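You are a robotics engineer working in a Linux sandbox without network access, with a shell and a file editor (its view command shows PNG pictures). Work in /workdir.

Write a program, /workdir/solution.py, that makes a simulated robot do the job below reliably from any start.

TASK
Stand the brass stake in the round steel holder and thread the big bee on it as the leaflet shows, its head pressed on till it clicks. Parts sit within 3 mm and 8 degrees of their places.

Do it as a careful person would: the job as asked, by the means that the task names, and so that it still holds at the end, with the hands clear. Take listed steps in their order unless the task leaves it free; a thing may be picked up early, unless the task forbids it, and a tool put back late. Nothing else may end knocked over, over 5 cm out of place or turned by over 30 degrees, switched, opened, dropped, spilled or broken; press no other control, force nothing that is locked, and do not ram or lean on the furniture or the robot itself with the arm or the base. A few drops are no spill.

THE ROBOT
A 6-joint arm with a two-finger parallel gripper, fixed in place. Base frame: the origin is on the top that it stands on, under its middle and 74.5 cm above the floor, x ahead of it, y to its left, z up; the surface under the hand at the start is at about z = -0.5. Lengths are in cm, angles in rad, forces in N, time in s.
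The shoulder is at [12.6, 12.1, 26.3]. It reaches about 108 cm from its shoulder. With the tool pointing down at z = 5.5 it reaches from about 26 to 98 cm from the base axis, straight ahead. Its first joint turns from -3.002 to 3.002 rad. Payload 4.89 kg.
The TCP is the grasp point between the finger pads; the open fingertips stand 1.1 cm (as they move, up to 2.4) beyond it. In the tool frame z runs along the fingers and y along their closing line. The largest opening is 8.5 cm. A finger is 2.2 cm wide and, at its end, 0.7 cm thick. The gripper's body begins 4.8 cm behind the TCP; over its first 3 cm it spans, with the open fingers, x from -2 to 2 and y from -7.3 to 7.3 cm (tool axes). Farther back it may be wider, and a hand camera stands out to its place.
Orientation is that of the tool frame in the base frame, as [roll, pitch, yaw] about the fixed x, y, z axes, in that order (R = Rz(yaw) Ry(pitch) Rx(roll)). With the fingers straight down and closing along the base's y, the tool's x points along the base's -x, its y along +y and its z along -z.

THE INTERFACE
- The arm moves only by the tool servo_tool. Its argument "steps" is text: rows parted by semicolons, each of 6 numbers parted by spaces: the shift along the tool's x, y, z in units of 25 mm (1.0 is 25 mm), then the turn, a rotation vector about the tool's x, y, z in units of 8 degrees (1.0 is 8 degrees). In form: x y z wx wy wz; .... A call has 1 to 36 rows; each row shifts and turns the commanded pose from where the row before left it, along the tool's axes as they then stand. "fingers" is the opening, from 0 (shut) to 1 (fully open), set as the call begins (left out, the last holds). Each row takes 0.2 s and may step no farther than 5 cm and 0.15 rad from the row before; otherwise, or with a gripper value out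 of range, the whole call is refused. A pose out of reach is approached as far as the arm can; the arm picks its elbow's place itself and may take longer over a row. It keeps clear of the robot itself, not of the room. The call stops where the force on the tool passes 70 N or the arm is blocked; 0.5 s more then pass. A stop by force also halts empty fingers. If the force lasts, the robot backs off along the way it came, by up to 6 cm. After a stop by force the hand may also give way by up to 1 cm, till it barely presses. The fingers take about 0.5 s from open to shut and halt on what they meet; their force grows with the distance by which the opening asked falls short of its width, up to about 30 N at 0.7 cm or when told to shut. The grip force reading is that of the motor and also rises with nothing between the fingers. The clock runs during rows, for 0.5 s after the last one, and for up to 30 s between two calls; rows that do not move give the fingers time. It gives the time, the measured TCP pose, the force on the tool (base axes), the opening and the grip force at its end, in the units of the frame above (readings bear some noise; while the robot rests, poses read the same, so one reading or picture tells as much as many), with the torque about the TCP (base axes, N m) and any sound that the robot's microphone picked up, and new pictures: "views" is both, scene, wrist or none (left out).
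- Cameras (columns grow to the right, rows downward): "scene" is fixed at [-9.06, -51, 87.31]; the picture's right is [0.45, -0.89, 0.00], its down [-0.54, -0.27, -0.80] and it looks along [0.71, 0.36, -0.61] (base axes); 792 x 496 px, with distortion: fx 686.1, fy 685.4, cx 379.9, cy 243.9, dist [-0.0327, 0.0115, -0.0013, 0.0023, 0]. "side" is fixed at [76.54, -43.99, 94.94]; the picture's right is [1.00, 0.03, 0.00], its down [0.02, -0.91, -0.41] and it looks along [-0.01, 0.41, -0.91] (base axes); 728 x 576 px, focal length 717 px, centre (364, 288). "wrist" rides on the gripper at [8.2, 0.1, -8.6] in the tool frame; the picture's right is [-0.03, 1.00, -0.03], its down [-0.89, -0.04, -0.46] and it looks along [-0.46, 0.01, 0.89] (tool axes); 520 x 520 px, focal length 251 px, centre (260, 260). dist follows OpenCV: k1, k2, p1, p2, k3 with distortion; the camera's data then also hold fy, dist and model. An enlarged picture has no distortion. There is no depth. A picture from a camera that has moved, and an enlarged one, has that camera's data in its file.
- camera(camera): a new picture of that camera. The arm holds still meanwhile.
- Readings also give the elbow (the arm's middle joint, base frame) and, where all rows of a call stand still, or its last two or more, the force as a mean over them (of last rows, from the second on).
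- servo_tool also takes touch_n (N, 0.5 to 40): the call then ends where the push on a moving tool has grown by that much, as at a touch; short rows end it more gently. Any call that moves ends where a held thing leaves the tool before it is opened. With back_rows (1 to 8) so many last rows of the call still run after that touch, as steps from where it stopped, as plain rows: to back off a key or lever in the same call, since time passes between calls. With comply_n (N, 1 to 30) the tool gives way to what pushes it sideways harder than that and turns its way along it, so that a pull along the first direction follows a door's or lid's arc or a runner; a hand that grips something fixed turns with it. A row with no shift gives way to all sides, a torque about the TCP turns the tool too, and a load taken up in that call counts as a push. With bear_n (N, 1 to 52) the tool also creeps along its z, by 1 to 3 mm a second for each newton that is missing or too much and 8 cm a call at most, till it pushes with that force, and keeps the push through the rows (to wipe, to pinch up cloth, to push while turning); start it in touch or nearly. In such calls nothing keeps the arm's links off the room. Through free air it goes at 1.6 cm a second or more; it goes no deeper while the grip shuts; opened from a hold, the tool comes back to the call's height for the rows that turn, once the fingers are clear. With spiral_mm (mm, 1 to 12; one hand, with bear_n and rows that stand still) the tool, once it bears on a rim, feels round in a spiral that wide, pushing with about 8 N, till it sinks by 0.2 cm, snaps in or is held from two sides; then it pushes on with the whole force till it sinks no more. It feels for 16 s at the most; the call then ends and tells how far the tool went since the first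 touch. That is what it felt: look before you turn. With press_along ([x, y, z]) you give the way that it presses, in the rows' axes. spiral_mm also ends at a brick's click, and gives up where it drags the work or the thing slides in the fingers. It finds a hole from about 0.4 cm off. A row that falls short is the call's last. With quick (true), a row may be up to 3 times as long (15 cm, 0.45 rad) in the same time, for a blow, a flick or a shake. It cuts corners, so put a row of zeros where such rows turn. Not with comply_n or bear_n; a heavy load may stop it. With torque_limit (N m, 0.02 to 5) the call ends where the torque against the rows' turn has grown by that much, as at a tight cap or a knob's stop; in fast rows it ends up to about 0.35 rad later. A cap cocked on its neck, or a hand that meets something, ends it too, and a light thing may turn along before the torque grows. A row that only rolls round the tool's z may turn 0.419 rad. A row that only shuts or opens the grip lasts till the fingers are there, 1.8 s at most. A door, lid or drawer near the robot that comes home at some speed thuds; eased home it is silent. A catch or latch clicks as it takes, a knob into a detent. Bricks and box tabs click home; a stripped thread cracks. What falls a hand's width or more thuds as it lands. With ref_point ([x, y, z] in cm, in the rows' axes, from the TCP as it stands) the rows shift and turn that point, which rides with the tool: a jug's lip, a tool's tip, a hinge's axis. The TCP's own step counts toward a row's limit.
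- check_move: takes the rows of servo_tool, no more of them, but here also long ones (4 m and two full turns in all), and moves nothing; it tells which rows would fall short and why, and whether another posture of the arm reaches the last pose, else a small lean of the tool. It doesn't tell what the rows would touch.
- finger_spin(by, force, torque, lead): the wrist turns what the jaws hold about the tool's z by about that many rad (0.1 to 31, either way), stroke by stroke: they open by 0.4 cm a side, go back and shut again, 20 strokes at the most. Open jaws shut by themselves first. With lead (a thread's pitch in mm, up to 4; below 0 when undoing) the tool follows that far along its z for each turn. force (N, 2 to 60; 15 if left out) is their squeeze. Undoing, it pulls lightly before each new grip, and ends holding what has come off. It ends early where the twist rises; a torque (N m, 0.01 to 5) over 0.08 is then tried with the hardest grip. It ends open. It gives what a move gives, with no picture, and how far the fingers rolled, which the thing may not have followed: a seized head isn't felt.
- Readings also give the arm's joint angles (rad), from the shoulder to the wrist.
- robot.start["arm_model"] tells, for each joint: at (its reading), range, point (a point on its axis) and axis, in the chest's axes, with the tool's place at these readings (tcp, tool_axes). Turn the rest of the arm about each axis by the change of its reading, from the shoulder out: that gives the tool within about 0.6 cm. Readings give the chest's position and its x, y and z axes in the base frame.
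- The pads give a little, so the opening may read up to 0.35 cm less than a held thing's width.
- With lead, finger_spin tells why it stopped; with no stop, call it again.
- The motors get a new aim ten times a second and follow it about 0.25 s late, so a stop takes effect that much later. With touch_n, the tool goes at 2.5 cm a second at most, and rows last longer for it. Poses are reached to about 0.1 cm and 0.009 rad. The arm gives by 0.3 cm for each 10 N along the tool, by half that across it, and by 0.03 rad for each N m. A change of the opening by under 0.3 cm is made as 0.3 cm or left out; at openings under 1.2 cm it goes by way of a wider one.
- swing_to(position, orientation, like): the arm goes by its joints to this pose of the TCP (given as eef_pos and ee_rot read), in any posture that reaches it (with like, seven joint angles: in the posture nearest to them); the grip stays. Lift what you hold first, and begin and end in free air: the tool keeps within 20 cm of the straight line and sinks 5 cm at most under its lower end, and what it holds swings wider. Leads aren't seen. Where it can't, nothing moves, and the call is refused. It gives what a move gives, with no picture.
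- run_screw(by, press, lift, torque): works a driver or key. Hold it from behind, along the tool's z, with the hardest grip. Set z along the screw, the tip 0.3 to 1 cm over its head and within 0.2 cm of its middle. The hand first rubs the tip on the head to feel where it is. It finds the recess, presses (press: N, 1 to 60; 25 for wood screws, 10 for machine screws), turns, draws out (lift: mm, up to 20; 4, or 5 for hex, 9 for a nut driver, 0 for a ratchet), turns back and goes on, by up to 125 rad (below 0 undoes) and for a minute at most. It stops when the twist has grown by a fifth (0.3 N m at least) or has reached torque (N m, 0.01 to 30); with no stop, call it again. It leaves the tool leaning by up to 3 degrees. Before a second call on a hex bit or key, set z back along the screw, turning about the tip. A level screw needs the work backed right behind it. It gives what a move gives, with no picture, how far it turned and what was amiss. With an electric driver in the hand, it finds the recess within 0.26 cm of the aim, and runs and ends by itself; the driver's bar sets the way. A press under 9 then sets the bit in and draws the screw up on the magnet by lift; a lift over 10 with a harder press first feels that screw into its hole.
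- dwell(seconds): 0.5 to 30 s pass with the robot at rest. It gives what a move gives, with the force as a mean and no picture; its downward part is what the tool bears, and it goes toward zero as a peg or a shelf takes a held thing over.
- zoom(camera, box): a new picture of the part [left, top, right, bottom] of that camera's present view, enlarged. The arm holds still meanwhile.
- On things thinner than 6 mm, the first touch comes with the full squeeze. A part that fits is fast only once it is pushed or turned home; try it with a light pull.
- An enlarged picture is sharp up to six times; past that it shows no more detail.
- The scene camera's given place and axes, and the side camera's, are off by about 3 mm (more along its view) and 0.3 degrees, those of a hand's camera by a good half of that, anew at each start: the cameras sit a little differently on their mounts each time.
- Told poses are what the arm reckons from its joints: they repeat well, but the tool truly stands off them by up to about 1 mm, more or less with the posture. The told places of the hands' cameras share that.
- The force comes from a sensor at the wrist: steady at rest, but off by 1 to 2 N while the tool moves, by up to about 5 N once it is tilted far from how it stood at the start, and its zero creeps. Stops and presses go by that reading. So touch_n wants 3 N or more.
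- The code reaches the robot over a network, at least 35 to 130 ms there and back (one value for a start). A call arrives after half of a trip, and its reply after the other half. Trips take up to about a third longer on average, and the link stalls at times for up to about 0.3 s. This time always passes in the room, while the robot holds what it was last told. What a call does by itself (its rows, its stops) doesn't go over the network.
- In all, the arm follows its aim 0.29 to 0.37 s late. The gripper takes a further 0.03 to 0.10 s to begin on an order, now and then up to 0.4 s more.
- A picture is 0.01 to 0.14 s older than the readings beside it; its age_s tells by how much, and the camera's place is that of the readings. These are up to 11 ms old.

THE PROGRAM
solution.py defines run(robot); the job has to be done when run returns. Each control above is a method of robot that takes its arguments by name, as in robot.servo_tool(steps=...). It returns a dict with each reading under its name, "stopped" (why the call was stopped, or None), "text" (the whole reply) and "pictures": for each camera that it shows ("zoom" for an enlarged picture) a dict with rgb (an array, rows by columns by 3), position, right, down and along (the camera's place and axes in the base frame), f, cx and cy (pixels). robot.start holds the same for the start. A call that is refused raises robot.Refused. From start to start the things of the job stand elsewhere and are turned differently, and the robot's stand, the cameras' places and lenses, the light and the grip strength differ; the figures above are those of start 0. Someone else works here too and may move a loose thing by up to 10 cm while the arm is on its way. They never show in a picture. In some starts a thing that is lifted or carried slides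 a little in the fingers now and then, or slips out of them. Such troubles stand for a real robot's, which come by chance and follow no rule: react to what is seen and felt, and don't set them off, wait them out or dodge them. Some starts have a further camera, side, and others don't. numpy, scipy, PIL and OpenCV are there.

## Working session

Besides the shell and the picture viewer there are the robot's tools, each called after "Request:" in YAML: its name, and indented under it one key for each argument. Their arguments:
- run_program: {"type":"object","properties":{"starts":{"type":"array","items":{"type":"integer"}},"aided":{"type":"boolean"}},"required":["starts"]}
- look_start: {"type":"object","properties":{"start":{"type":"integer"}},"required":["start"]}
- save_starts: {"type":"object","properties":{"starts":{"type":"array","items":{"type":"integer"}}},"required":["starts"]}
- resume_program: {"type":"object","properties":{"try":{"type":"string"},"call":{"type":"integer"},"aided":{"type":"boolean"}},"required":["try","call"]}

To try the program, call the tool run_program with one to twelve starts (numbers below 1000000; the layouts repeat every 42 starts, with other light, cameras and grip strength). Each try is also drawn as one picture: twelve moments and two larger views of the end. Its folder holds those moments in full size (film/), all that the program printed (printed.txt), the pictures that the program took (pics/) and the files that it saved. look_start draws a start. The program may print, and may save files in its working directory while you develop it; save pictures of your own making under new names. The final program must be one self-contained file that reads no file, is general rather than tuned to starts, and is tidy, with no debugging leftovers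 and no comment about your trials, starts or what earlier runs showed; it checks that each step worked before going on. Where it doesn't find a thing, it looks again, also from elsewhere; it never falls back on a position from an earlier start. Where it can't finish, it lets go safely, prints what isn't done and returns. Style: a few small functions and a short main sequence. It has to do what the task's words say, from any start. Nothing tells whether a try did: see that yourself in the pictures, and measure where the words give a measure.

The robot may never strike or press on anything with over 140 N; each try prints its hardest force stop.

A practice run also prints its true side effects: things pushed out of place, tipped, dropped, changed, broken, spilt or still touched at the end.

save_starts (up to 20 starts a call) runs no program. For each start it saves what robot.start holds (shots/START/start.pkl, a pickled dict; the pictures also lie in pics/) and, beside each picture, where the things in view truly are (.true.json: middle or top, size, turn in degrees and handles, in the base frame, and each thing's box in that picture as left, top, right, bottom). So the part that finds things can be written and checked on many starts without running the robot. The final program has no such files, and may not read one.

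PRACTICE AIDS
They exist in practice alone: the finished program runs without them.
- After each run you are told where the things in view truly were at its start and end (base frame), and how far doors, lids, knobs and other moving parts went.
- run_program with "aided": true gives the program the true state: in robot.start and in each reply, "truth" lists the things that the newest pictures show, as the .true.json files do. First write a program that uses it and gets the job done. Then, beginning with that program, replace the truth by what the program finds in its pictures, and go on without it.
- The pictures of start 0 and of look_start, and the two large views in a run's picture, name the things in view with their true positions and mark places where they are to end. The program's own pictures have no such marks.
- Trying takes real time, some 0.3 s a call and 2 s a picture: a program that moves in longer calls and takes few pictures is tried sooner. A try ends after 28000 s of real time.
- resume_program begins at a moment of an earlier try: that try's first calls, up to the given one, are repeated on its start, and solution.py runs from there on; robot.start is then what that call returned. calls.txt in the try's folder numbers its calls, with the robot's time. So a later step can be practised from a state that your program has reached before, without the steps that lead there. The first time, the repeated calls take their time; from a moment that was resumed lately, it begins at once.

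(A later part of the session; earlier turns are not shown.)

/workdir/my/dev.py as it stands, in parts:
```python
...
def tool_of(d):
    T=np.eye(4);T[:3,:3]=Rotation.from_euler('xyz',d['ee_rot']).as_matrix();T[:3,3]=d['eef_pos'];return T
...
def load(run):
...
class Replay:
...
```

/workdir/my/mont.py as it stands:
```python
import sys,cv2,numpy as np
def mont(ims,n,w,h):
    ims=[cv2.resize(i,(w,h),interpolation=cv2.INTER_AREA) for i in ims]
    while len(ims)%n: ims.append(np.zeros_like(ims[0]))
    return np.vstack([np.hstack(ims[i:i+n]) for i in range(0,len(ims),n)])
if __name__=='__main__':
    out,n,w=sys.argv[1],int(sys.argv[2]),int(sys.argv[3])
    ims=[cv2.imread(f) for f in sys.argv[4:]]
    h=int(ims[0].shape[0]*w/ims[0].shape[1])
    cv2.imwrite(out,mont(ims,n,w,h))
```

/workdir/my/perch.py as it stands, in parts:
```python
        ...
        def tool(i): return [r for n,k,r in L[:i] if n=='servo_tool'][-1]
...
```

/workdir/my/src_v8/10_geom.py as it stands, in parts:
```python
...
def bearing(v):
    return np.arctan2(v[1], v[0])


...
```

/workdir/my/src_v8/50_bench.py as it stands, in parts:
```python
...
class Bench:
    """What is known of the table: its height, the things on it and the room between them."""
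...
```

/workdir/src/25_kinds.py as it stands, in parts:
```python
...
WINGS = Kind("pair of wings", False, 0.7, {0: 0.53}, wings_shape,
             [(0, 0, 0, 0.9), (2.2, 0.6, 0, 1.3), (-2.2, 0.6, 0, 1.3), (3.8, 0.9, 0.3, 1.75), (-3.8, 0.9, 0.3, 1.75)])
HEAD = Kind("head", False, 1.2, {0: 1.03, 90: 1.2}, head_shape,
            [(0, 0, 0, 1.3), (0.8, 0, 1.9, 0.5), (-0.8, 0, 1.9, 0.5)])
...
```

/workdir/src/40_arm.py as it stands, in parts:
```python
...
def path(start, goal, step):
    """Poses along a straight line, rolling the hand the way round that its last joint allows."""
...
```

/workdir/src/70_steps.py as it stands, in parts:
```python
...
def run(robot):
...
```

```bash
cd /workdir; cat src/10_geom.py src/20_shapes.py src/25_kinds.py src/30_match.py src/45_finding.py
```

```text
"""Stand the brass stake in the steel holder and build the big bee on it.

Lengths are in cm, angles in rad; poses are 4x4 matrices in the base frame.
"""
import itertools
from contextlib import suppress
from dataclasses import dataclass

import cv2
import numpy as np
from numpy.linalg import inv, norm
from scipy import ndimage
from scipy.spatial.distance import cdist
from scipy.spatial.transform import Rotation

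UP = np.array([0.0, 0.0, 1.0])


class Trouble(Exception):
    """A step did not work out and may be tried again."""


class Stuck(Exception):
    """The job cannot go on."""


# ---------------------------------------------------------------- geometry

def pose(position=(0, 0, 0), turn=(0, 0, 0)):
    out = np.eye(4)
    out[:3, :3] = Rotation.from_rotvec(turn).as_matrix()
    out[:3, 3] = position
    return out


def apply(frame, points):
    return np.asarray(points) @ frame[:3, :3].T + frame[:3, 3]


def shifted(frame, by):
    return pose(by) @ frame


def unit(v):
    return v / np.maximum(norm(v, axis=-1, keepdims=True), 1e-9)


def wrap(angle):
    return (angle + np.pi) % (2 * np.pi) - np.pi


def heading(angle):
    return np.array([np.cos(angle), np.sin(angle), 0.0])


def bearing(v):
    return np.arctan2(v[1], v[0])


def hand_pose(position, azimuth, lean):
    """Tool pose with a level closing line, the camera side facing `azimuth` and raised by `lean`."""
    return pose(position, azimuth * UP) @ pose(turn=(np.pi, 0, 0)) @ pose(turn=(0, lean, 0))


def fingertip(opening):
    """How far the fingertips stand beyond the TCP."""
    return np.sqrt(5.715 ** 2 - (opening / 2 - 0.6) ** 2) - 3.28


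def project(pic, points):
    """Pixel of each point; points behind the camera land far outside the picture."""
    d = np.asarray(points) - pic["position"]
    depth = np.maximum(d @ pic["along"], 1e-3)
    return np.stack([pic["cx"] + pic["f"] * (d @ pic["right"]) / depth,
                     pic["cy"] + pic["f"] * (d @ pic["down"]) / depth], -1)


def sample(image, pixels):
    """Image values at a 2-D array of pixels, zero outside the image."""
    return cv2.remap(image, np.clip(pixels, -9, 9999).astype(np.float32), None, cv2.INTER_LINEAR)


# ---------------------------------------------------------------- shapes
# A shape maps the camera's place in the shape's frame to its outline: rows of a point, the
# tangent there and a half width (0 for an edge, the radius for a wire).

def polyline(corners, spacing=0.08, radius=0.0):
    corners = np.asarray(corners, float)
    sides = np.diff(corners, axis=0)
    ends = np.r_[0, np.cumsum(norm(sides, axis=1))]
    at = np.arange(spacing / 2, ends[-1], spacing)
    i = np.searchsorted(ends, at) - 1
    return np.c_[corners[i] + unit(sides[i]) * (at - ends[i])[:, None], unit(sides[i]), np.full(len(i), radius)]


def circle(z, radius):
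    a = np.linspace(0, 2 * np.pi, 73)
    return np.stack([radius * np.cos(a), radius * np.sin(a), np.full(73, z)], 1)


def silhouette(profile, eye, spacing):
    """Outline of a convex turned body given as (height, radius) pairs."""
    points = np.concatenate([circle(z, r) for z, r in profile])
    rays = (points - eye) @ np.linalg.svd((points.mean(0) - eye)[None])[2].T
    hull = cv2.convexHull((1e3 * rays[:, 1:] / rays[:, :1]).astype(np.float32), returnPoints=False)[:, 0]
    return polyline(points[np.r_[hull, hull[0]]], spacing)


def turned(profile, rims=()):
    """Shape of a turned body: its silhouette and the rims on the end that faces the camera."""
    spacing = max(r for _, r in profile) / 22

    def shape(eye):
        seen = [polyline(circle(z, r), spacing) for z, r in rims if (eye[2] - z) * np.sign(z) > 1]
        return np.concatenate([silhouette(profile, eye, spacing)] + seen)
    return shape


def both_ends(half):
    return [(-z, r) for z, r in half[::-1]] + half


def bore(z, mouth=0.34, radius=0.237):
    return [(z, mouth), (z - mouth + radius, radius)]


def placed(shape, frame):
    def moved(eye):
        outline = shape(apply(inv(frame), eye))
        return np.c_[apply(frame, outline[:, :3]), outline[:, 3:6] @ frame[:3, :3].T, outline[:, 6]]
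    return moved


def together(*shapes):
    return lambda eye: np.concatenate([shape(eye) for shape in shapes])


def unhidden(outline, eye, radius):
    """Drop what lies behind a ball of this radius round the origin."""
    rays = unit(outline[:, :3] - eye)
    behind = (outline[:, :3] * rays).sum(1) > 0
    return outline[~behind | (norm(np.cross(rays, eye), axis=1) > radius)]


FEELERS = np.concatenate([polyline([(0.42 * x, 0, 1.14), (0.61 * x, 0, 1.89), (1.1 * x, 0, 2.19)], 0.025, 0.055)
                          for x in (1, -1)])
EYES = np.concatenate([apply(pose(turn=a * UP) @ pose(turn=(1.35, 0, 0)), circle(1.21, 0.165)[:-1:6])
                       for a in (0.39, -0.39)])
ball_shape = turned([(1.2 * np.sin(a), 1.22 * np.cos(a)) for a in np.linspace(-1.3, 1.3, 9)])
skull_shape = turned([(-1.02, 0.59), (-0.76, 1.03), (-0.33, 1.2), (0.33, 1.2), (0.87, 0.97), (1.15, 0.48)])


def head_shape(eye):
    return np.concatenate([skull_shape(eye), unhidden(FEELERS, eye, 1.15)])


hub_shape = turned(both_ends([(0.49, 0.7), (0.52, 0.67)]), both_ends([(0.52, 0.67), (0.52, 0.29)]))


def wings_shape(eye):
    x = np.array([0.9, 1.93, 2.93, 3.69, 4.43, 4.92, 5.25, 5.44, 4.93, 4.34, 3.57, 2.75, 1.93, 0.9])
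    y = np.array([-0.07, -0.27, -0.47, -0.54, -0.34, 0.12, 0.69, 1.38, 1.91, 2.26, 2.39, 2.09, 1.44, 0.58])
    blade = np.c_[x, y, 0.202 * x + 0.058 * y - 0.49]
    return np.concatenate([hub_shape(eye)] + [unhidden(polyline(blade * [side, 1, 1], 0.07), eye, 0.8)
                                              for side in (1, -1)])


def wing_ends_shape(eye):
    outline = wings_shape(eye)
    return outline[abs(outline[:, 0]) > 2.9]


def point_shape(eye):
    """A pointed end of the stake, up to z = 0."""
    outline = silhouette([(-1.0, 0.2), (-0.23, 0.2), (0.0, 0.077)], eye, 0.025)
    return outline[outline[:, 2] > -0.6]


def rod_shape(low, high):
    return lambda eye: polyline([low * UP, high * UP], 0.1, 0.2)


TIP, COLLAR_TOP, HOLE_DEPTH = 16.0, 7.0, 2.8  # along the stake from its foot
collar_shape = placed(turned(both_ends([(0.54, 0.6), (0.58, 0.56)]), [(0.58, 0.56)]), pose(6.4 * UP))
tip_shape = placed(point_shape, pose(TIP * UP))
stake_top_shape = together(collar_shape, rod_shape(COLLAR_TOP + 0.2, TIP - 0.6), tip_shape)
stake_shape = together(stake_top_shape, rod_shape(0.6, 4.6), placed(point_shape, pose(turn=(np.pi, 0, 0))))


def pads_shape(opening):
    """Straight edges of the finger pads in the tool frame."""
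    y, z = opening / 2, fingertip(opening)
    edges = np.array([[(0.7, y, z), (-0.7, y, z)], [(-1.1, y, z - 0.4), (-1.1, y, z - 3.2)],
                      [(1.1, y + 0.66, z - 0.4), (1.1, y + 0.66, z - 3.5)]])
    return lambda eye: np.concatenate([polyline(e * [1, side, 1], 0.04) for e in edges for side in (1, -1)])


# ---------------------------------------------------------------- the things of the job

@dataclass(eq=False)
class Kind:
    name: str
    warm: bool  # yellow, brass or wood rather than black or grey
    radius: float
    rests: dict  # for each tilt in degrees at which it can rest, the height of its origin
    shape: object
    balls: list  # (x, y, z, radius) that enclose it

    def resting(self, tilt, spot=0):
        return pose(spot + self.rests[tilt] * UP, (np.radians(tilt), 0, 0))


@dataclass(eq=False)
class Thing:
    kind: Kind
    frame: np.ndarray
    quality: float = 1.0

    def tilt(self):
        return np.degrees(np.arccos(np.clip(self.frame[2, 2], -1, 1)))

    def lies(self):
        return 15 < self.tilt() < 165

    def is_planted(self):
        return self.kind is STAKE and not self.lies()

    def rest_height(self):
        return self.kind.rests[min(self.kind.rests, key=lambda tilt: abs(tilt - self.tilt()))]

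    def grip_point(self):
        along = 0 if self.kind is not STAKE else COLLAR_TOP + 2 if self.lies() else TIP - 1.5
        return apply(self.frame, along * UP)

    def carried_by(self, frame):
        return Thing(self.kind, frame @ self.frame)


def balls_of(things):
    return np.array([[*apply(t.frame, ball[:3]), ball[3]] for t in things for ball in t.kind.balls]).reshape(-1, 4)


def round_kind(name, warm, rests, profile, rims):
    radius = max(r for _, r in profile)
    return Kind(name, warm, radius, rests, turned(profile, rims), [(0, 0, 0, np.hypot(radius, 0.8 * rests[0]))])


FLAT_PROFILE = both_ends([(0.4, 1.8), (0.503, 1.755)])
FLAT = {0: 0.55, 90: 1.8}, FLAT_PROFILE, both_ends([(0.503, 1.755)] + bore(0.55))
YELLOW = round_kind("yellow flat bead", True, *FLAT)
BLACK = round_kind("black flat bead", False, *FLAT)
BARREL = round_kind("barrel bead", True, {0: 0.8, 90: 1.45}, both_ends([(0.405, 1.45), (0.682, 1.333)]),
                    both_ends([(0.682, 1.333)] + bore(0.8)))
TAIL = round_kind("tail bead", False, {0: 1.0, 49: 1.27, 87: 1.55, 180: 1.0},
                  [(-1, 0.815), (-0.51, 1.24), (-0.11, 1.47), (0.19, 1.566), (0.9, 1.6), (1, 1.5)],
                  [(1, 1.5), (-1, 0.815), (-1, 0.34)] + bore(1))
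NUT = round_kind("thumb nut", True, {0: 0.7}, both_ends([(0.7, 1.4)]), [(0.7, 0.45)])
REST = round_kind("stake rest", True, {0: 1.5}, both_ends([(1.5, 2.8)]), [(1.5, 2.8)])
HOLDER = round_kind("holder", False, {0: 1.7}, [(1.55, 3.8), (1.7, 3.65)], [(1.7, 0.43), (1.5, 0.22)])
WINGS = Kind("pair of wings", False, 0.7, {0: 0.53}, wings_shape,
             [(0, 0, 0, 0.9), (2.2, 0.6, 0, 1.3), (-2.2, 0.6, 0, 1.3), (3.8, 0.9, 0.3, 1.75), (-3.8, 0.9, 0.3, 1.75)])
HEAD = Kind("head", False, 1.2, {0: 1.03, 90: 1.2}, head_shape,
            [(0, 0, 0, 1.3), (0.8, 0, 1.9, 0.5), (-0.8, 0, 1.9, 0.5)])
STAKE = Kind("stake", True, 0.2, {0: 0.6, 92.6: 0.92}, stake_shape, [(0, 0, z, 0.9) for z in np.arange(0.5, TIP, 1.5)])
LEAFLET_ORDER = [STAKE, TAIL, YELLOW, BLACK, YELLOW, WINGS, BARREL, HEAD]


# ---------------------------------------------------------------- outline matching

def edge_strength(pic, blur, pixels, normals, widths):
    """Height of the colour step across an outline, and what is left of it beyond the step along it."""
    if blur not in pic:
        smooth = cv2.GaussianBlur(pic["rgb"].astype(np.float32), (0, 0), blur)
        pic[blur] = [cv2.Sobel(smooth, cv2.CV_32F, dx, 1 - dx, scale=0.31 * blur) for dx in (1, 0)]
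    flank = normals * (np.maximum(widths, blur) * (widths > 0))[:, None]
    nx, ny = normals.T[:, :, None].astype(np.float32)
    (ax, ay), (bx, by) = ([sample(g, pixels + side) for g in pic[blur]] for side in (flank, -flank))
    product = ((ax * nx + ay * ny) * (bx * nx + by * ny)).sum(-1)
    across = np.sqrt(np.maximum(np.where(widths > 0, -product, product), 0))
    along = np.sqrt(abs(((ax * ny - ay * nx) * (bx * ny - by * nx)).sum(-1)))
    return across, np.maximum(across - 2 * along - 2, 0)


def seen_outline(pic, shape, frame):
    """A shape's outline as far as it is in the picture: points, pixels, normals and half widths."""
    outline = shape(apply(inv(frame), pic["position"]))
    points = apply(frame, outline[:, :3])
    pixels = project(pic, points)
    along = unit(project(pic, apply(frame, outline[:, :3] + 0.01 * outline[:, 3:6])) - pixels)
    widths = outline[:, 6] * pic["f"] / ((points - pic["position"]) @ pic["along"])
    keep = ((pixels > 3) & (pixels < np.array(pic["rgb"].shape[1::-1]) - 4)).all(1)
    if "fingers" in pic:
        keep &= sample(pic["fingers"], pixels[None])[0] == 0
    return points[keep], pixels[keep], along[keep, ::-1] * [1, -1], widths[keep]


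def flow(frame, modes, points):
    """Motion of the points under each mode (a shift and a turn about the frame's origin)."""
    return modes[:, None, :3] + np.cross(modes[:, None, 3:], points - frame[:3, 3])


def nudged(frame, twist):
    return shifted(pose(turn=twist[3:]) @ shifted(frame, -frame[:3, 3]), frame[:3, 3] + twist[:3])


def coarse_match(pic, shape, frame, modes):
    """Best placing of the outline on a grid over the first two modes, and its score."""
    points, pixels, normals, widths = (v[::2] for v in seen_outline(pic, shape, frame))
    if len(points) < 10:
        return frame, 0.0
    motion = flow(frame, modes[:2], points)
    spans = norm(project(pic, points + motion) - pixels, axis=-1).max(1)
    axes = [np.linspace(-1, 1, 2 * min(int(s / 3) + 1, 35) + 1) for s in spans]
    grid = np.stack(np.meshgrid(*axes), -1).reshape(-1, 2)
    _, clean = edge_strength(pic, 3.0, project(pic, points + np.tensordot(grid, motion, 1)), normals, widths)
    score = (clean / (clean + 15)).mean(1)
    return nudged(frame, grid[score.argmax()] @ modes[:2]), score.max()


def edge_offsets(pic, shape, frame, modes, reach):
    """Per outline point: the distance to the likeliest edge, its change per mode, and its weight."""
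    points, pixels, normals, widths = seen_outline(pic, shape, frame)
    if len(points) == 0:
        return np.zeros(1), np.zeros((1, len(modes))), np.zeros(1)
    steps = np.linspace(-reach, reach, 41)
    across, clean = edge_strength(pic, 1.2, pixels + steps[:, None, None] * normals, normals, widths)
    peaks = (across == ndimage.maximum_filter1d(across, 5, axis=0, mode="constant", cval=1e9))
    trust = peaks * clean / (clean + 15)
    best = (trust * np.exp(-(steps[:, None] / reach) ** 2)).argmax(0)
    slopes = ((project(pic, points + 0.01 * flow(frame, modes, points)) - pixels) * normals).sum(-1).T / 0.01
    return steps[best], slopes, trust[best, np.arange(len(best))]


def refine(pics, shape, frame, modes):
    """Pull the outline onto the edges; gives the pose and the share of the outline that found one."""
    moved = np.zeros(len(modes))
    for reach in (9, 7, 5, 4, 3, 3):
        found = [edge_offsets(pic, shape, frame, modes, reach) for pic in pics]
        offset, slopes, trust = (np.concatenate(v) for v in zip(*found))
        step = np.zeros(len(modes))
        for _ in range(5):
            weight = 0.3 * trust / (1 + ((offset - slopes @ step) / (0.3 * reach)) ** 2) ** 2
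            step = np.linalg.solve((slopes.T * weight) @ slopes + np.eye(len(modes)),
                                   (slopes.T * weight) @ offset - moved)
        moved += step
        frame = nudged(frame, step @ modes)
    return frame, np.mean((abs(offset - slopes @ step) < 1.5) & (trust > 0.25))


def match(pics, shape, guesses, modes, tries=1):
    """Fit a shape to the pictures, from the most promising of some guessed poses."""
    starts = sorted((coarse_match(pics[0], shape, guess, modes) for guess in guesses), key=lambda fit: -fit[1])
    return max((refine(pics, shape, frame, modes) for frame, _ in starts[:tries]), key=lambda fit: fit[1])


def freedom(shifts, turns=(0, 0, 0), axes=np.eye(4)):
    """Modes of a fit: how far it may shift along and turn about each of the axes."""
    modes = np.kron(np.eye(2), axes[:3, :3].T) * np.r_[shifts, turns][:, None]
    return modes[modes.any(1)]


# ---------------------------------------------------------------- recognising things

GLARE = 5.45  # the brightness at which colours wash out


def tones(pic):
    """Per pixel, on a log scale: how green, how warm and how bright it is."""
    logs = np.log(cv2.GaussianBlur(pic["rgb"].astype(np.float32), (0, 0), 1.0) + 8)
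    return logs @ np.float32([[-0.5, 1, 1 / 3], [1, 0, 1 / 3], [-0.5, -1, 1 / 3]])


def table_tone(tone):
    """How green a pixel has to be to show the table rather than something grey, and how warm the table is."""
    pale = tone[(abs(tone[..., 1] - np.percentile(tone[..., 1], 30)) < 0.22) & (tone[..., 2] < GLARE)]
    grey, green = np.percentile(pale[:, 0], (15, 97))
    for _ in range(3):
        greener = pale[:, 0] > (grey + green) / 2
        grey, green = np.median(pale[~greener, 0]), np.median(pale[greener, 0])
    if not green - grey > 0.04:
        raise Trouble("the table is not in view")
    return grey + 0.55 * (green - grey), np.median(pale[greener, 1])


def ground_masks(pic):
    """Where a picture shows the green table top, and where the wooden floor."""
    tone = tones(pic)
    green, warm = table_tone(tone)
    table = (tone[..., 0] > green) & (abs(tone[..., 1] - warm) < 0.27) & (tone[..., 2] < GLARE)
    floor = cv2.morphologyEx(np.uint8(tone[..., 1] > warm + 0.4), cv2.MORPH_OPEN, np.ones((45, 45)))
    return np.uint8(table), cv2.dilate(floor, np.ones((7, 7)))


def spun(frame, count):
    """A pose turned about the vertical in equal steps."""
    return [nudged(frame, np.r_[0, 0, 0, 0, 0, 2 * np.pi * i / count]) for i in range(count)]


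YAWS = np.array(spun(np.eye(4), 90))
HEAD_TURNS = {tilt: np.concatenate([YAWS @ pose(turn=(np.radians(tilt), 0, 0)) @ roll
                                    for roll in (YAWS[::3] if tilt else YAWS[:1])]) for tilt in (0, 35, 72, 90, 108)}


def head_poses(pic, centre):
    """For each tilt of a head at this place, the pose whose brass feelers and white eyes fit best, and how well."""
    size = int(0.4 * pic["f"] / norm(centre - pic["position"]))
    thin = cv2.morphologyEx(tones(pic), cv2.MORPH_TOPHAT, np.ones((size, size)))
    thin = cv2.dilate(thin, np.ones((size // 8 * 2 + 1,) * 2))
    toward = unit(pic["position"] - centre)
    for tilt, turns in HEAD_TURNS.items():
        feelers, eyes = (points @ turns[:, :3, :3].transpose(0, 2, 1) for points in (FEELERS[::3, :3], EYES))
        in_view = (feelers @ toward > 0) | (norm(np.cross(feelers, toward), axis=-1) > 1.2)
        brass = np.minimum(sample(thin, project(pic, centre + feelers))[..., 1] / 0.35, 1) - 0.4
        white = np.minimum(sample(thin, project(pic, centre + eyes))[..., 2] / 0.8, 1) - 0.45
        score = (brass * in_view).mean(1) + 0.5 * (white * (eyes @ toward > 0.2)).mean(1)
        yield shifted(turns[score.argmax()], centre), score.max() + 0.08 * (tilt in HEAD.rests)


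def locate_head(pic, guess, spread):
    frame, _ = match([pic], ball_shape, [guess], freedom(spread))
    for _ in range(2):
        fits = []
        for start, score in head_poses(pic, frame[:3, 3]):
            modes = np.r_[freedom(spread, (0, 0, 0.1)), freedom((0, 0, 0), (0, 0, 0.2), start)]
            fits.append((*refine([pic], head_shape, start, modes), score))
        frame, quality, _ = max(fits, key=lambda fit: fit[1] + fit[2])
    return Thing(HEAD, frame, quality)


def is_warm(pic, centre, radius, table):
    rings = centre + np.array([circle(0, share * radius) for share in (0.4, 0.55, 0.7)])
    return np.median(sample(tones(pic), project(pic, rings))[..., 1]) > table[1] + 0.4


def locate(pic, kind, guesses, spread):
    """Fit a thing that rests on the table, within `spread` of one of the guessed poses."""
    if kind is HEAD:
        return locate_head(pic, guesses[0], spread)
    swivel = 0.15 if kind is WINGS or Thing(kind, guesses[0]).lies() else 0
    return Thing(kind, *match([pic], kind.shape, guesses, freedom(spread, (0, 0, swivel))))


def resting_poses(kind, tilt, spot):
    """How a thing may lie if a patch of it shows at this spot of the table."""
    frame = kind.resting(tilt, spot)
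    if kind is WINGS:
        return [turn @ pose((x, -0.9, 0)) for turn in spun(frame, 90) for x in (3.7, -3.7)]
    if kind is STAKE:
        return [shifted(turn, turn[:3, 2] * [-6.4, -6.4, 0]) for turn in spun(frame, 180)]
    return spun(frame, 24 if tilt % 180 else 1)


def credit(thing):
    """How much a fit counts: beads seldom lie on their sides, and a knurled nut never fits quite well."""
    return thing.quality - 0.08 * (thing.tilt() > 15 and thing.kind is not HEAD) + 0.1 * (thing.kind is NUT)


def recognise(pic, spot, size, table, sought, height_doubt):
    """The thing that best explains a patch on the table, if any does. A sought one may have tumbled."""
    warm, found = is_warm(pic, spot + UP, size, table), []
    options = [(kind, 0) for kind in (YELLOW, BLACK, BARREL, TAIL, WINGS, HEAD, NUT, REST, HOLDER)]
    options += [(sought, tilt) for tilt in sought.rests if tilt] if sought else []
    for kind, tilt in options:
        if kind.warm == warm and -0.9 < max(kind.radius, 1.2) - size < (1.3 if tilt else 0.9):
            spread = 0.45 if kind.radius < 1 else 1.3
            found.append(locate(pic, kind, resting_poses(kind, tilt, spot), (spread, spread, height_doubt)))
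    found = [t for t in found if t.quality > 0.35 and abs(t.frame[2, 3] - t.rest_height() - spot[2]) < 2]
    return max(found, key=credit, default=None)


def socket_of(base):
    """Pose of a stake that stands upright in the rest or the holder."""
    return pose(base.frame[:3, 3] + (STAKE.rests[0] - base.rest_height()) * UP)


SWAY = np.r_[freedom((0, 0, 0), (0.075, 0.075, 0)), freedom((0.1, 0.1, 0.2))]


def stake_standing_in(pic, base):
    stake = Thing(STAKE, *match([pic], stake_top_shape, [socket_of(base)], SWAY))
    return [stake] if stake.quality > 0.35 else []
```

```bash
cd /workdir/my; cat dev.py ed.py yw.py calls.py rec.py build.sh; cat plantest.py
```

```text
import glob,pickle,json,os,sys,time
for f in sorted(glob.glob(os.environ.get('SRC','/workdir/src')+'/*.py')): exec(compile(open(f).read(),f,'exec'))
np.set_printoptions(precision=3,suppress=True,linewidth=200)
from mont import mont
def draw(pic,shape,frame,im=None,col=(0,0,255),k=1):
    if im is None: im=cv2.resize(pic['rgb'][...,::-1].copy(),None,fx=k,fy=k,interpolation=cv2.INTER_CUBIC)
    for p in seen_outline(pic,shape,frame)[1]: cv2.circle(im,tuple(np.round(((p+.5)*k-.5)*16).astype(int)),16,col,-1,cv2.LINE_AA,4)
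    return im
def tool_of(d):
    T=np.eye(4);T[:3,:3]=Rotation.from_euler('xyz',d['ee_rot']).as_matrix();T[:3,3]=d['eef_pos'];return T
def oldlog(r):
    L=pickle.load(open(glob.glob(f'/workdir/runs/{r:03d}_*/log.pkl')[0],'rb'))
    for e in L:
        T=np.eye(4);T[:3,:3]=e['R'];T[:3,3]=e['pos'];e['T']=T
    return L
def truth(s):
    out={}
    for f in glob.glob(f'/workdir/shots/{s}/pics/*.true.json'):
        for t in json.load(open(f))['things']: out[(t['name'],tuple(t['centre']))]=t
    return list(out.values())
def start(s): return pickle.load(open(f'/workdir/shots/{s}/start.pkl','rb'))
def load(run):
    d=glob.glob(f'/workdir/runs/{run}')[0]; L=pickle.load(open(d+'/rec.pkl','rb'))
    for name,kw,r in L:
        for c,p in r['pictures'].items(): p['dir']=d
    Z=sorted(glob.glob(d+'/pics/*_zoom.png'),key=lambda f:int(os.path.basename(f).split('_')[0])); zs=[r['pictures']['zoom'] for n,k,r in L if n=='zoom']
    for p,f in zip(zs,Z[len(Z)-len(zs):]): p['rgb']=cv2.imread(f)[...,::-1].copy(); p['file']=f
    for c,p in L[0][2]['pictures'].items(): p['rgb']=cv2.imread(sorted(glob.glob(d+f'/pics/*_{c}.png'))[0])[...,::-1].copy()
    for n,k,r in L:
        if n=='camera':
            for c,p in r['pictures'].items(): p['rgb']=cv2.imread(sorted(glob.glob(d+f'/pics/*_{c}.png'))[0])[...,::-1].copy()
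    return L
class Replay:
    class Refused(Exception): pass
    class End(BaseException): pass
    def __init__(s,run): s.L=load(run); s.i=0; s.start=s.L[0][2]; s.truth=s.start.get('truth')
    def __getattr__(s,name):
        def f(**kw):
            s.i+=1
            if s.i>=len(s.L) or s.L[s.i][0]!=name: raise s.End(f'{s.i} {name}')
            if s.L[s.i][2]['pictures']: s.truth=s.L[s.i][2].get('truth')
            return s.L[s.i][2]
        return f
def hand_angles(tool):
    return wrap(bearing(tool[:3, 1]) + np.pi / 2), np.arctan2(tool[2, 0], -tool[2, 2])


def sub(f,*pairs):
    p='/workdir/src/'+f+'.py';s=open(p).read()
    for a,b in zip(pairs[::2],pairs[1::2]):
        if isinstance(a,tuple):
            i=s.index(a[0]);j=s.index(a[1],i) if a[1] else len(s);s=s[:i]+b+s[j:]
        else:
            assert s.count(a)==1,(s.count(a),a);s=s.replace(a,b)
    open(p,'w').write(s)
from dev import *
for run in sys.argv[1:]:
    L=pickle.load(open('/workdir/runs/'+run+'/rec.pkl','rb'));print(run)
    g=[i for i,(n,k,r) in enumerate(L) if k.get('fingers')==0 and r['grip_width']>2][-1]
    for i in range(g,len(L)):
        n,k,r=L[i];T={t['name']:t for t in r.get('truth') or []}
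        if n=='servo_tool': tool=tool_of(r)
        if 'fingers' in k or r.get('heard'): print('  ',i,k.get('fingers'),r.get('heard'),np.degrees(hand_angles(tool)).round())
        if n=='zoom': print('  ',i,*('%s y%d t%d'%(k[:6],T[k]['yaw'],T[k]['tilt']) for k in('bee head','pair of large wings','brass stake') if k in T))
import sys,pickle,glob,numpy as np
L=pickle.load(open(glob.glob(f'/workdir/runs/{sys.argv[1]}')[0]+'/rec.pkl','rb'))
for i in range(int(sys.argv[2]),min(len(L),int(sys.argv[3])+1)):
    n,k,r=L[i]
    if 'eef_pos' in r: print(i,r['clock'],k.get('steps','').count(';')+1,{a:round(b,2) for a,b in k.items() if a!='steps'} or '',r['eef_pos'],r['wrist_force'],r['grip_width'],r.get('heard',''),(r['stopped'] or '')[:90])
    else: print(i,n,[(t['name'][-9:],t['centre'],t['yaw'],t['tilt']) for t in r.get('truth') or [] if len(sys.argv)>4 and any(a in t['name'] for a in sys.argv[4:])] or '')


import pickle, traceback, io, contextlib
np.set_printoptions(precision=2,suppress=True,linewidth=200)
class Recorder:
    def __init__(s,robot):
        s.r=robot; s.Refused=robot.Refused; s.log=[]; s.start=s.keep('start',{},robot.start)
    def keep(s,name,kw,reply):
        slim={k:v for k,v in reply.items() if k!='pictures'}
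        slim['pictures']={c:{k:v for k,v in p.items() if k!='rgb'} for c,p in (reply.get('pictures') or {}).items()}
        s.log.append((name,kw,slim)); s.truth=reply.get('truth')
        return {k:v for k,v in reply.items() if k!='truth'}
    def __getattr__(s,name):
        return lambda **kw: s.keep(name,kw,getattr(s.r,name)(**kw))
plain_run=run
def run(robot):
    rec=Recorder(robot)
    try: plain_run(rec)
    finally: pickle.dump(rec.log,open('rec.pkl','wb'))
#!/bin/bash
# usage: build.sh [extra files]
cd /workdir; cat src/*.py "$@" > solution.py; python -m py_compile solution.py && wc -l solution.py
"""plantest.py: planner on true layouts (known things only)"""
from dev import *
import dev,multiprocessing as mp
K={'round steel holder':HOLDER,'brass stake':STAKE,'tapered tail bead':TAIL,'flat bead':YELLOW,'pair of large wings':WINGS,'barrel bead':BARREL,'bee head':HEAD,'thumb nut':NUT}
def one(s):
    T=truth(s);b=Bench.__new__(Bench);b.things=[];b.stake=None;b.parts=[];b.mishaps=[]
    h=[t for t in T if t['name']=='round steel holder'][0];b.height=h['centre'][2]-1.7
    for t in T:
        k=K.get(t['name'])
        if not k: continue
        F=pose(t['centre'],np.radians(t['yaw'])*UP)
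        F=F@pose((0,-.85,-.1)) if k is WINGS else F@pose(turn=(np.radians(t['tilt']),0,0))@pose((0,0,-.62)) if k is HEAD else F
        th=Thing(k,F);F[2,3]=b.height+th.rest_height();b.things.append(th)
        if k is STAKE: b.things.append(Thing(REST,shifted(F,.9*UP)))
    sc=start(s)['pictures'];bare=0;free=0
    for c in ('scene','side'):
        if c in sc:
            tb,fl=ground_masks(sc[c]);bare=bare|b.from_above(sc[c],tb);free=free|b.from_above(sc[c],tb|fl)
    cl=lambda m:cv2.morphologyEx(m,cv2.MORPH_CLOSE,np.ones((21,21)))
    free[norm(MAP[...,:2]-[6,0],axis=-1)<norm(np.array(h['centre'][:2])-[6,0])-12]=1
    b.bare,b.room=b.distances(cl(bare)),b.distances(cl(free));b.headroom=without_inlets(b.room)
    out=[];t0=time.time()
    def fetch(th,early):
        b.things.remove(th);txt='';k=th.kind;seat=None
        for _ in range(5):
            way,stop=plan(b,th,early)
            if early and stop is None:
                b.things.append(th);txt+='?' if way is None else '';break
            if way is None: txt+='FAIL';break
            g=inv(th.frame)@grasp_pose(th,*way)
            if stop is None:
                o=seats(b,k);r=rating(b,b.socket()@o@g,opening_for(k),balls_of(b.things));seat=o[r.argmax()];P=b.socket()@seat
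            else: P=stop
            if stop is not None or abs(way[1])>.5: txt+='%d>%d%s '%(round(np.degrees(way[1])),round(np.degrees(hand_angles(P@g)[1])),'s%d'%round(np.degrees(skew(th,way[0]))) if skew(th,way[0]) else '')
            if stop is None: break
            th=Thing(k,stop)
        if txt: out.append((k.name[:1] if early else k.name[:1].upper())+':'+txt)
        return seat
    O=[STAKE,TAIL,YELLOW,YELLOW,YELLOW,WINGS,BARREL,HEAD]
    for n,k in enumerate(O):
        if n<2:
            for th in [t for t in b.things if t.kind in O[n+1:]]: fetch(th,True)
            out.append('')
        if not b.known(k): out.append(k.name[:1]+' unknown');seat=None
        else: seat=fetch(b.known(k)[0],False)
        if k is STAKE: b.stake=Thing(STAKE,b.socket())
        else: b.parts.append(Thing(k,seats(b,k)[0] if seat is None else seat))
    return '%d %.0fs '%(s,time.time()-t0)+'|'.join(out)
if __name__=='__main__':
    S=[int(a) for a in sys.argv[1:]] or sorted(int(os.path.basename(d)) for d in glob.glob('../shots/*'))
    for l in mp.Pool(os.cpu_count()).imap(one,S): print(l)
```

```bash
cd /workdir/my; python yw.py 047_start308; cat > yw2.py <<'EOF'
"""replay a run; print measured wing/head yaws against truth"""
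from dev import *
import dev
def go(run):
    R=Replay(run);out=[]
    def T(name):
        t=[t for t in R.truth or [] if t['name']==name]
        return (t[0]['yaw'],t[0]['tilt']) if t else (np.nan,np.nan)
    def d(a,b): return (a-b+90)%180-90
    sp,sh,la=dev.sight_part,dev.sight_held,dev.Bench.look_again
    def sight_part(pics,stake,part):
        b=np.degrees(bearing((stake.frame@part.frame)[:3,0]))
        q=sp(pics,stake,part)
        if part.kind is WINGS: out.append('W%d[%.1f>%.1f q%.2f]'%(R.i,d(b,T('pair of large wings')[0]),d(np.degrees(bearing((stake.frame@part.frame)[:3,0])),T('pair of large wings')[0]),q))
        return q
    def sight_held(arm):
        b=np.degrees(bearing((arm.tool@arm.held.frame)[:3,0]))
        r=sh(arm)
        if arm.held.kind is HEAD: out.append('H%d[%.1f>%.1f]'%(R.i,d(b,T('bee head')[0]),d(np.degrees(bearing((arm.tool@arm.held.frame)[:3,0])),T('bee head')[0])))
        return r
    def look_again(self,thing):
        la(self,thing)
        if thing.kind is HEAD: out.append('L%d[%.1f]'%(R.i,d(np.degrees(bearing(thing.frame[:3,0])),T('bee head')[0])))
    dev.sight_part,dev.sight_held,dev.Bench.look_again=sight_part,sight_held,look_again
    import io,contextlib
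    try:
        with contextlib.redirect_stdout(io.StringIO()): dev.run(R)
    except R.End as e: out.append('END %s'%e)
    dev.sight_part,dev.sight_held,dev.Bench.look_again=sp,sh,la
    return run+' '+' '.join(out)
if __name__=='__main__':
    import multiprocessing as mp
    runs=[os.path.basename(p) for a in sys.argv[1:] for p in sorted(glob.glob('/workdir/runs/'+a)) if os.path.exists(p+'/rec.pkl')]
    for l in mp.Pool(2,maxtasksperchild=1).imap(go,runs): print(l,flush=True)
EOF
time python yw2.py '047_*'
```

```text
047_start308
   232 0.0 None [119.  -0.]
   236 bee he y152 t2 pair o y160 t2 brass  y-27 t2
   238 bee he y152 t2 pair o y160 t2 brass  y-27 t2
   239 bee he y152 t2 pair o y160 t2 brass  y-27 t2
   247 None snap [-149.    5.]
   251 0.4588235294117647 None [-149.    5.]
   254 bee he y153 t4 pair o y160 t2 brass  y-26 t2
   256 bee he y153 t4 pair o y160 t2 brass  y-26 t2
047_start300 L43[-0.2] H49[1.0>-0.1] W228[-1.0>-0.7 q0.86] W240[-0.7>-0.6 q0.85] W249[-0.6>-0.7 q0.93] L252[-0.1] L290[0.2] W299[-0.7>-0.4 q0.88] H300[-0.6>-0.4] W318[-0.4>-0.4 q0.97]
047_start301 L45[-1.0] H51[-0.0>-0.8] W194[0.0>-0.1 q0.97] W206[-0.1>-0.1 q0.98] W215[-0.1>0.3 q0.89] L218[0.1] W227[0.3>0.4 q0.93] H228[0.4>-0.5] W246[0.4>0.4 q0.96]
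047_start302 L44[-0.3] H51[24.8>23.1] W355[0.0>0.3 q0.88] W367[0.3>0.2 q0.93] W376[-0.8>-0.7 q0.87] L379[-0.6] W388[-0.7>-0.6 q0.90] H389[0.6>0.0] W407[-0.6>-0.6 q0.93]
047_start303 L47[0.3] H54[-0.1>-0.1] L61[0.1] H67[0.1>-0.1] W200[-1.0>-0.5 q0.88] W279[-0.5>-0.5 q0.93] W288[-0.5>-0.3 q0.81] L291[-0.4] W300[-0.3>-0.4 q0.90] H301[-0.2>-0.2] W319[-0.4>-0.3 q0.97]
047_start304 L108[1.2] H114[0.4>0.1] L121[0.0] H127[-4.1>-4.0] W260[-0.0>-0.2 q0.89] W272[-0.2>-0.2 q0.91] W281[-0.2>-0.2 q0.90] L284[-0.7] L288[-0.5] W297[-0.3>-0.2 q0.90] H298[0.7>0.3] W336[-0.1>0.1 q0.94]
047_start305 L37[-0.2] H43[9.9>8.6] W176[0.0>-0.1 q0.85] W188[-0.1>-0.0 q0.94] W197[-0.0>-0.1 q0.91] L200[1.4] W209[-0.1>-0.0 q0.96] H210[1.7>-2.2] W228[-0.0>-0.3 q0.91]
047_start306 W164[-0.0>-0.0 q0.86] W176[-0.0>-0.0 q0.87] W185[-0.1>0.1 q0.86] L188[-0.8] W197[0.1>-0.1 q0.70] H198[-1.0>2.8] W215[-0.1>0.1 q0.87]
047_start307 L84[1.4] H90[-0.9>0.3] W223[-0.0>-0.1 q0.92] W235[-0.1>-0.1 q0.87] W244[-0.1>-0.2 q0.90] L247[-0.7] W256[-0.2>-0.1 q0.94] H257[-0.2>0.2] W296[-0.0>0.6 q0.85]
047_start308 L47[-0.5] H53[10.5>10.5] L60[-0.2] L63[1.8] H69[-21.9>-24.5] W202[0.0>-0.1 q0.81] W214[-0.1>-0.3 q0.82] W223[-0.2>-0.2 q0.90] L226[-1.0] L229[-0.4] W238[-0.2>-0.0 q0.78] H239[7.8>6.5] W256[-0.0>0.1 q0.74]
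047_start309 L45[-0.4] H51[-0.6>-0.5] W184[0.0>-0.1 q0.91] W196[-0.1>-0.2 q0.83] W205[-0.2>-0.2 q0.77] L208[0.3] W217[-0.2>-0.2 q0.87] H218[-0.1>2.4] W235[-0.2>-0.3 q0.87]
047_start310 L41[0.9] L44[-0.1] H51[0.1>1.3] W184[-0.0>0.2 q0.93] W196[0.2>0.3 q0.92] W205[0.3>0.2 q0.94] L208[-0.2] L255[1.0] H261[-0.9>-0.1] L268[0.6] W277[0.2>0.1 q0.83] H278[0.3>2.4] W315[-0.8>-0.2 q0.96]
Still running in the background as job /tmp/bash_jobs.1000/41dcf453ccf4 (pid 11398).
```

```bash
cd /workdir/my; python calls.py 047_start308 222 256 head; cat > t1.py <<'EOF'
from dev import *
ims=[]
for run,i in (('047_start308',229),('047_start308',239),('047_start306',198),('047_start309',218),('047_start302',51),('047_start305',210)):
    L=load(run);ims.append(cv2.resize(L[i][2]['pictures']['zoom']['rgb'][...,::-1],(450,450)))
cv2.imwrite('/workdir/my/o.png',np.vstack([np.hstack(ims[:3]),np.hstack(ims[3:])]))
EOF
python t1.py
```

```text
222 360.7 4  [90.08, -7.1, 21.64] [0.4, -0.5, -0.8] 4.37  
223 zoom [('bee head', [84.0, -23.9, 1.0], 70.0, 0)]
224 362.8 5  [84.85, -6.64, 30.99] [0.4, -0.2, -0.5] 4.37  
225 366.7 15 {'fingers': 0.46} [84.05, -24.04, 7.06] [0.0, 0.3, -0.4] 3.88  
226 zoom [('bee head', [84.0, -23.9, 1.0], 70.0, 0)]
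227 369.4 8  [84.09, -24.06, 30.97] [-0.5, -0.1, -0.3] 3.88  
228 372.1 10 {'fingers': 0.46} [83.92, -23.88, 7.01] [0.0, -0.3, -0.2] 3.88  
229 zoom [('bee head', [84.0, -23.9, 1.0], 70.0, 0)]
230 373.6 2  [83.89, -23.97, 5.5] [0.0, -0.4, 0.4] 3.88  
231 375.9 2 {'touch_n': 5} [83.86, -23.86, 2.08] [0.5, 0.0, -0.1] 3.88  
232 377.2 2 {'fingers': 0.0} [83.86, -23.86, 2.09] [0.6, -0.3, 0.5] 2.39  
233 378.9 5  [83.88, -23.86, 5.6] [0.2, -0.1, -0.8] 2.39  
234 384.4 24  [86.6, -11.5, 20.18] [0.5, -0.3, -0.3] 2.36  
235 385.7 3  [85.7, -5.84, 21.98] [0.2, -0.4, -0.3] 2.36  
236 zoom [('bee head', [85.7, -5.7, 20.6], 152.0, 2)]
237 388.2 4  [91.05, -15.27, 21.37] [-0.2, 0.1, 0.0] 2.36  
238 zoom [('bee head', [91.1, -15.1, 20.0], 152.0, 2)]
239 zoom [('bee head', [91.1, -15.1, 20.0], 152.0, 2)]
240 391.1 4  [86.82, -11.43, 19.33] [0.1, 0.3, -0.3] 2.36  
241 392.4 2 {'touch_n': 4} [86.76, -11.32, 18.77] [0.2, -0.1, 0.3] 2.36  stopped in row 2: the force on the tool changed by as much as was asked; the commanded pos
242 393.6 2  [86.77, -11.33, 18.72] [0.0, -0.4, 2.7] 2.36  
243 394.6 2  [86.81, -11.25, 18.65] [0.5, -0.3, 4.7] 2.36  
244 395.7 2  [86.86, -11.28, 18.62] [0.3, -0.4, 6.9] 2.36  
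245 396.8 2  [86.77, -11.3, 18.5] [0.2, -0.4, 6.8] 2.36  
246 397.9 2  [86.72, -11.29, 18.49] [0.2, -0.1, 8.9] 2.36  
247 399.0 2  [86.74, -11.23, 18.11] [0.3, -0.4, 5.8] 2.36 snap 
248 400.1 2  [86.76, -11.27, 18.0] [0.3, -0.3, 6.3] 2.36  
249 401.2 2  [86.78, -11.26, 17.98] [1.1, 0.1, 8.9] 2.36  
250 402.3 2  [86.72, -11.3, 17.99] [0.5, 0.2, 2.5] 2.36  
251 403.6 2 {'fingers': 0.46} [86.74, -11.32, 17.86] [-0.1, 0.1, -0.4] 3.97  
252 404.7 2  [86.82, -11.34, 20.95] [0.2, 0.2, 0.0] 3.97  
253 406.0 3  [85.84, -5.56, 22.48] [0.4, -0.5, -0.1] 3.97  
254 zoom [('bee head', [86.7, -11.2, 16.6], 153.0, 4)]
255 407.6 4  [91.49, -15.1, 22.08] [-0.5, -0.1, -0.3] 3.97  
256 zoom [('bee head', [86.7, -11.2, 16.6], 153.0, 4)]
```

View /workdir/my/o.png

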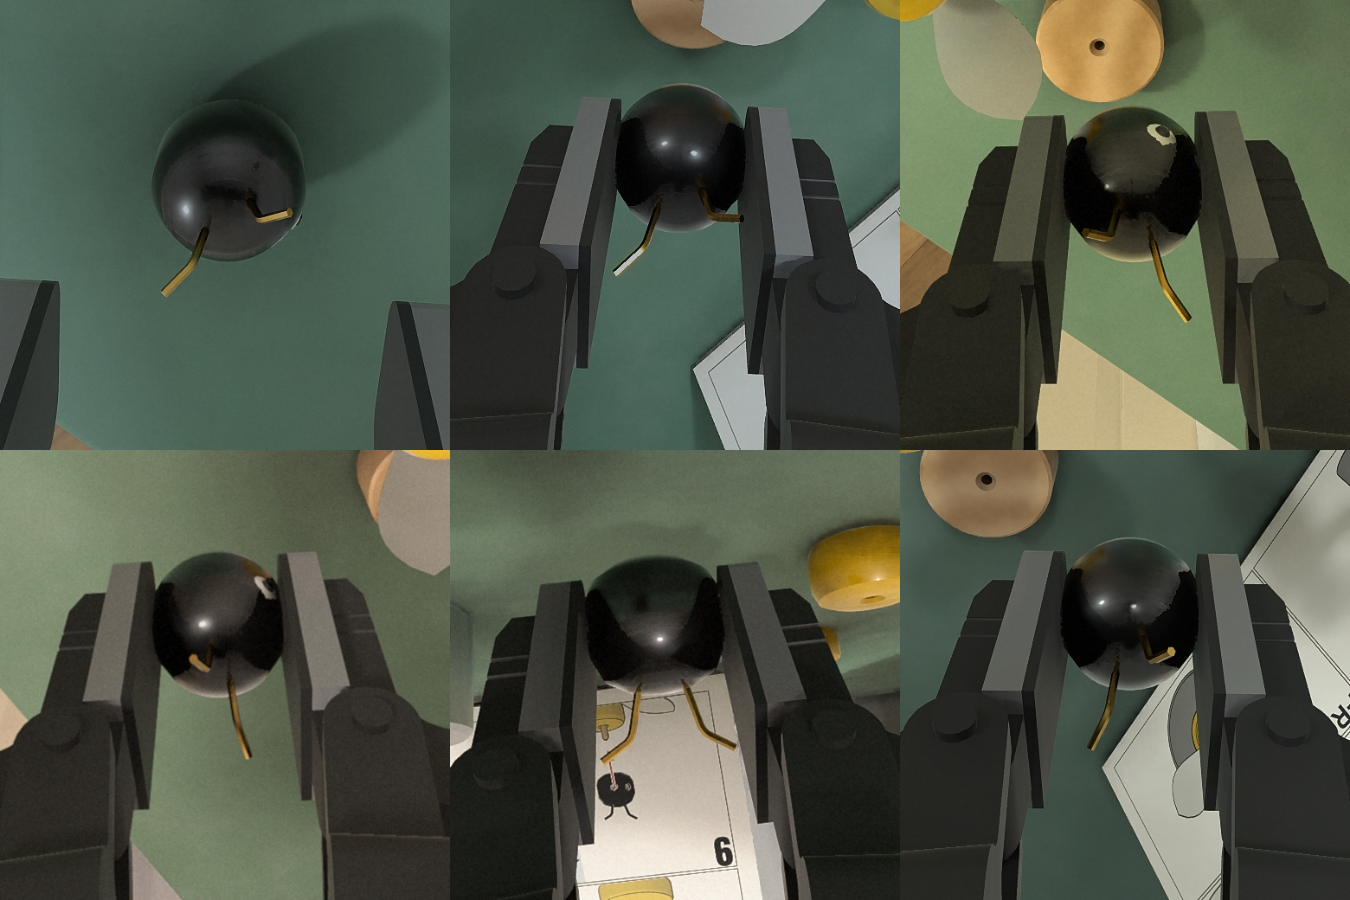

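```bash
cd /workdir/my; cat /tmp/bash_jobs.1000/41dcf453ccf4/stdout | tail -n 2; cat > hh.py <<'EOF'
"""collect pictures of the held head, with a guess from truth: hh.pkl"""
from dev import *
out=[]
for p in sorted(glob.glob('/workdir/runs/0[34]*_*/rec.pkl')):
    run=p.split('/')[-2]
    L=pickle.load(open(p,'rb'))
    Z=sorted(glob.glob(os.path.dirname(p)+'/pics/*_zoom.png'),key=lambda f:int(os.path.basename(f).split('_')[0]))
    zi=[i for i,e in enumerate(L) if e[0]=='zoom'];files=dict(zip(zi,Z[len(Z)-len(zi):]))
    if L[0][2]['clock']>1: continue
    for i,(n,k,r) in enumerate(L):
        if 'eef_pos' in r: tool=tool_of(r);w=r['grip_width']
        if n=='zoom' and L[i-1][0]=='zoom' and 2.2<w<2.5 and i in files:
            t=[t for t in r.get('truth') or [] if t['name']=='bee head']
            if t and norm(np.array(t[0]['centre'])-tool[:3,3])<3.5:
                out.append(dict(run=run,i=i,pic=r['pictures']['zoom'],file=files[i],tool=tool,w=w,t=t[0],cal=[(L[j][2]['pictures']['zoom'],files[j]) for j in zi[:2]],caltool=tool_of(L[zi[0]-1][2])))
print(len(out));pickle.dump(out,open('hh.pkl','wb'))
from collections import Counter
print(Counter(o['run'][:3] for o in out))
EOF
python hh.py
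```

```text
047_start309 L45[-0.4] H51[-0.6>-0.5] W184[0.0>-0.1 q0.91] W196[-0.1>-0.2 q0.83] W205[-0.2>-0.2 q0.77] L208[0.3] W217[-0.2>-0.2 q0.87] H218[-0.1>2.4] W235[-0.2>-0.3 q0.87]
047_start310 L41[0.9] L44[-0.1] H51[0.1>1.3] W184[-0.0>0.2 q0.93] W196[0.2>0.3 q0.92] W205[0.3>0.2 q0.94] L208[-0.2] L255[1.0] H261[-0.9>-0.1] L268[0.6] W277[0.2>0.1 q0.83] H278[0.3>2.4] W315[-0.8>-0.2 q0.96]
44
Counter({'030': 12, '047': 12, '031': 10, '045': 8, '032': 2})
```

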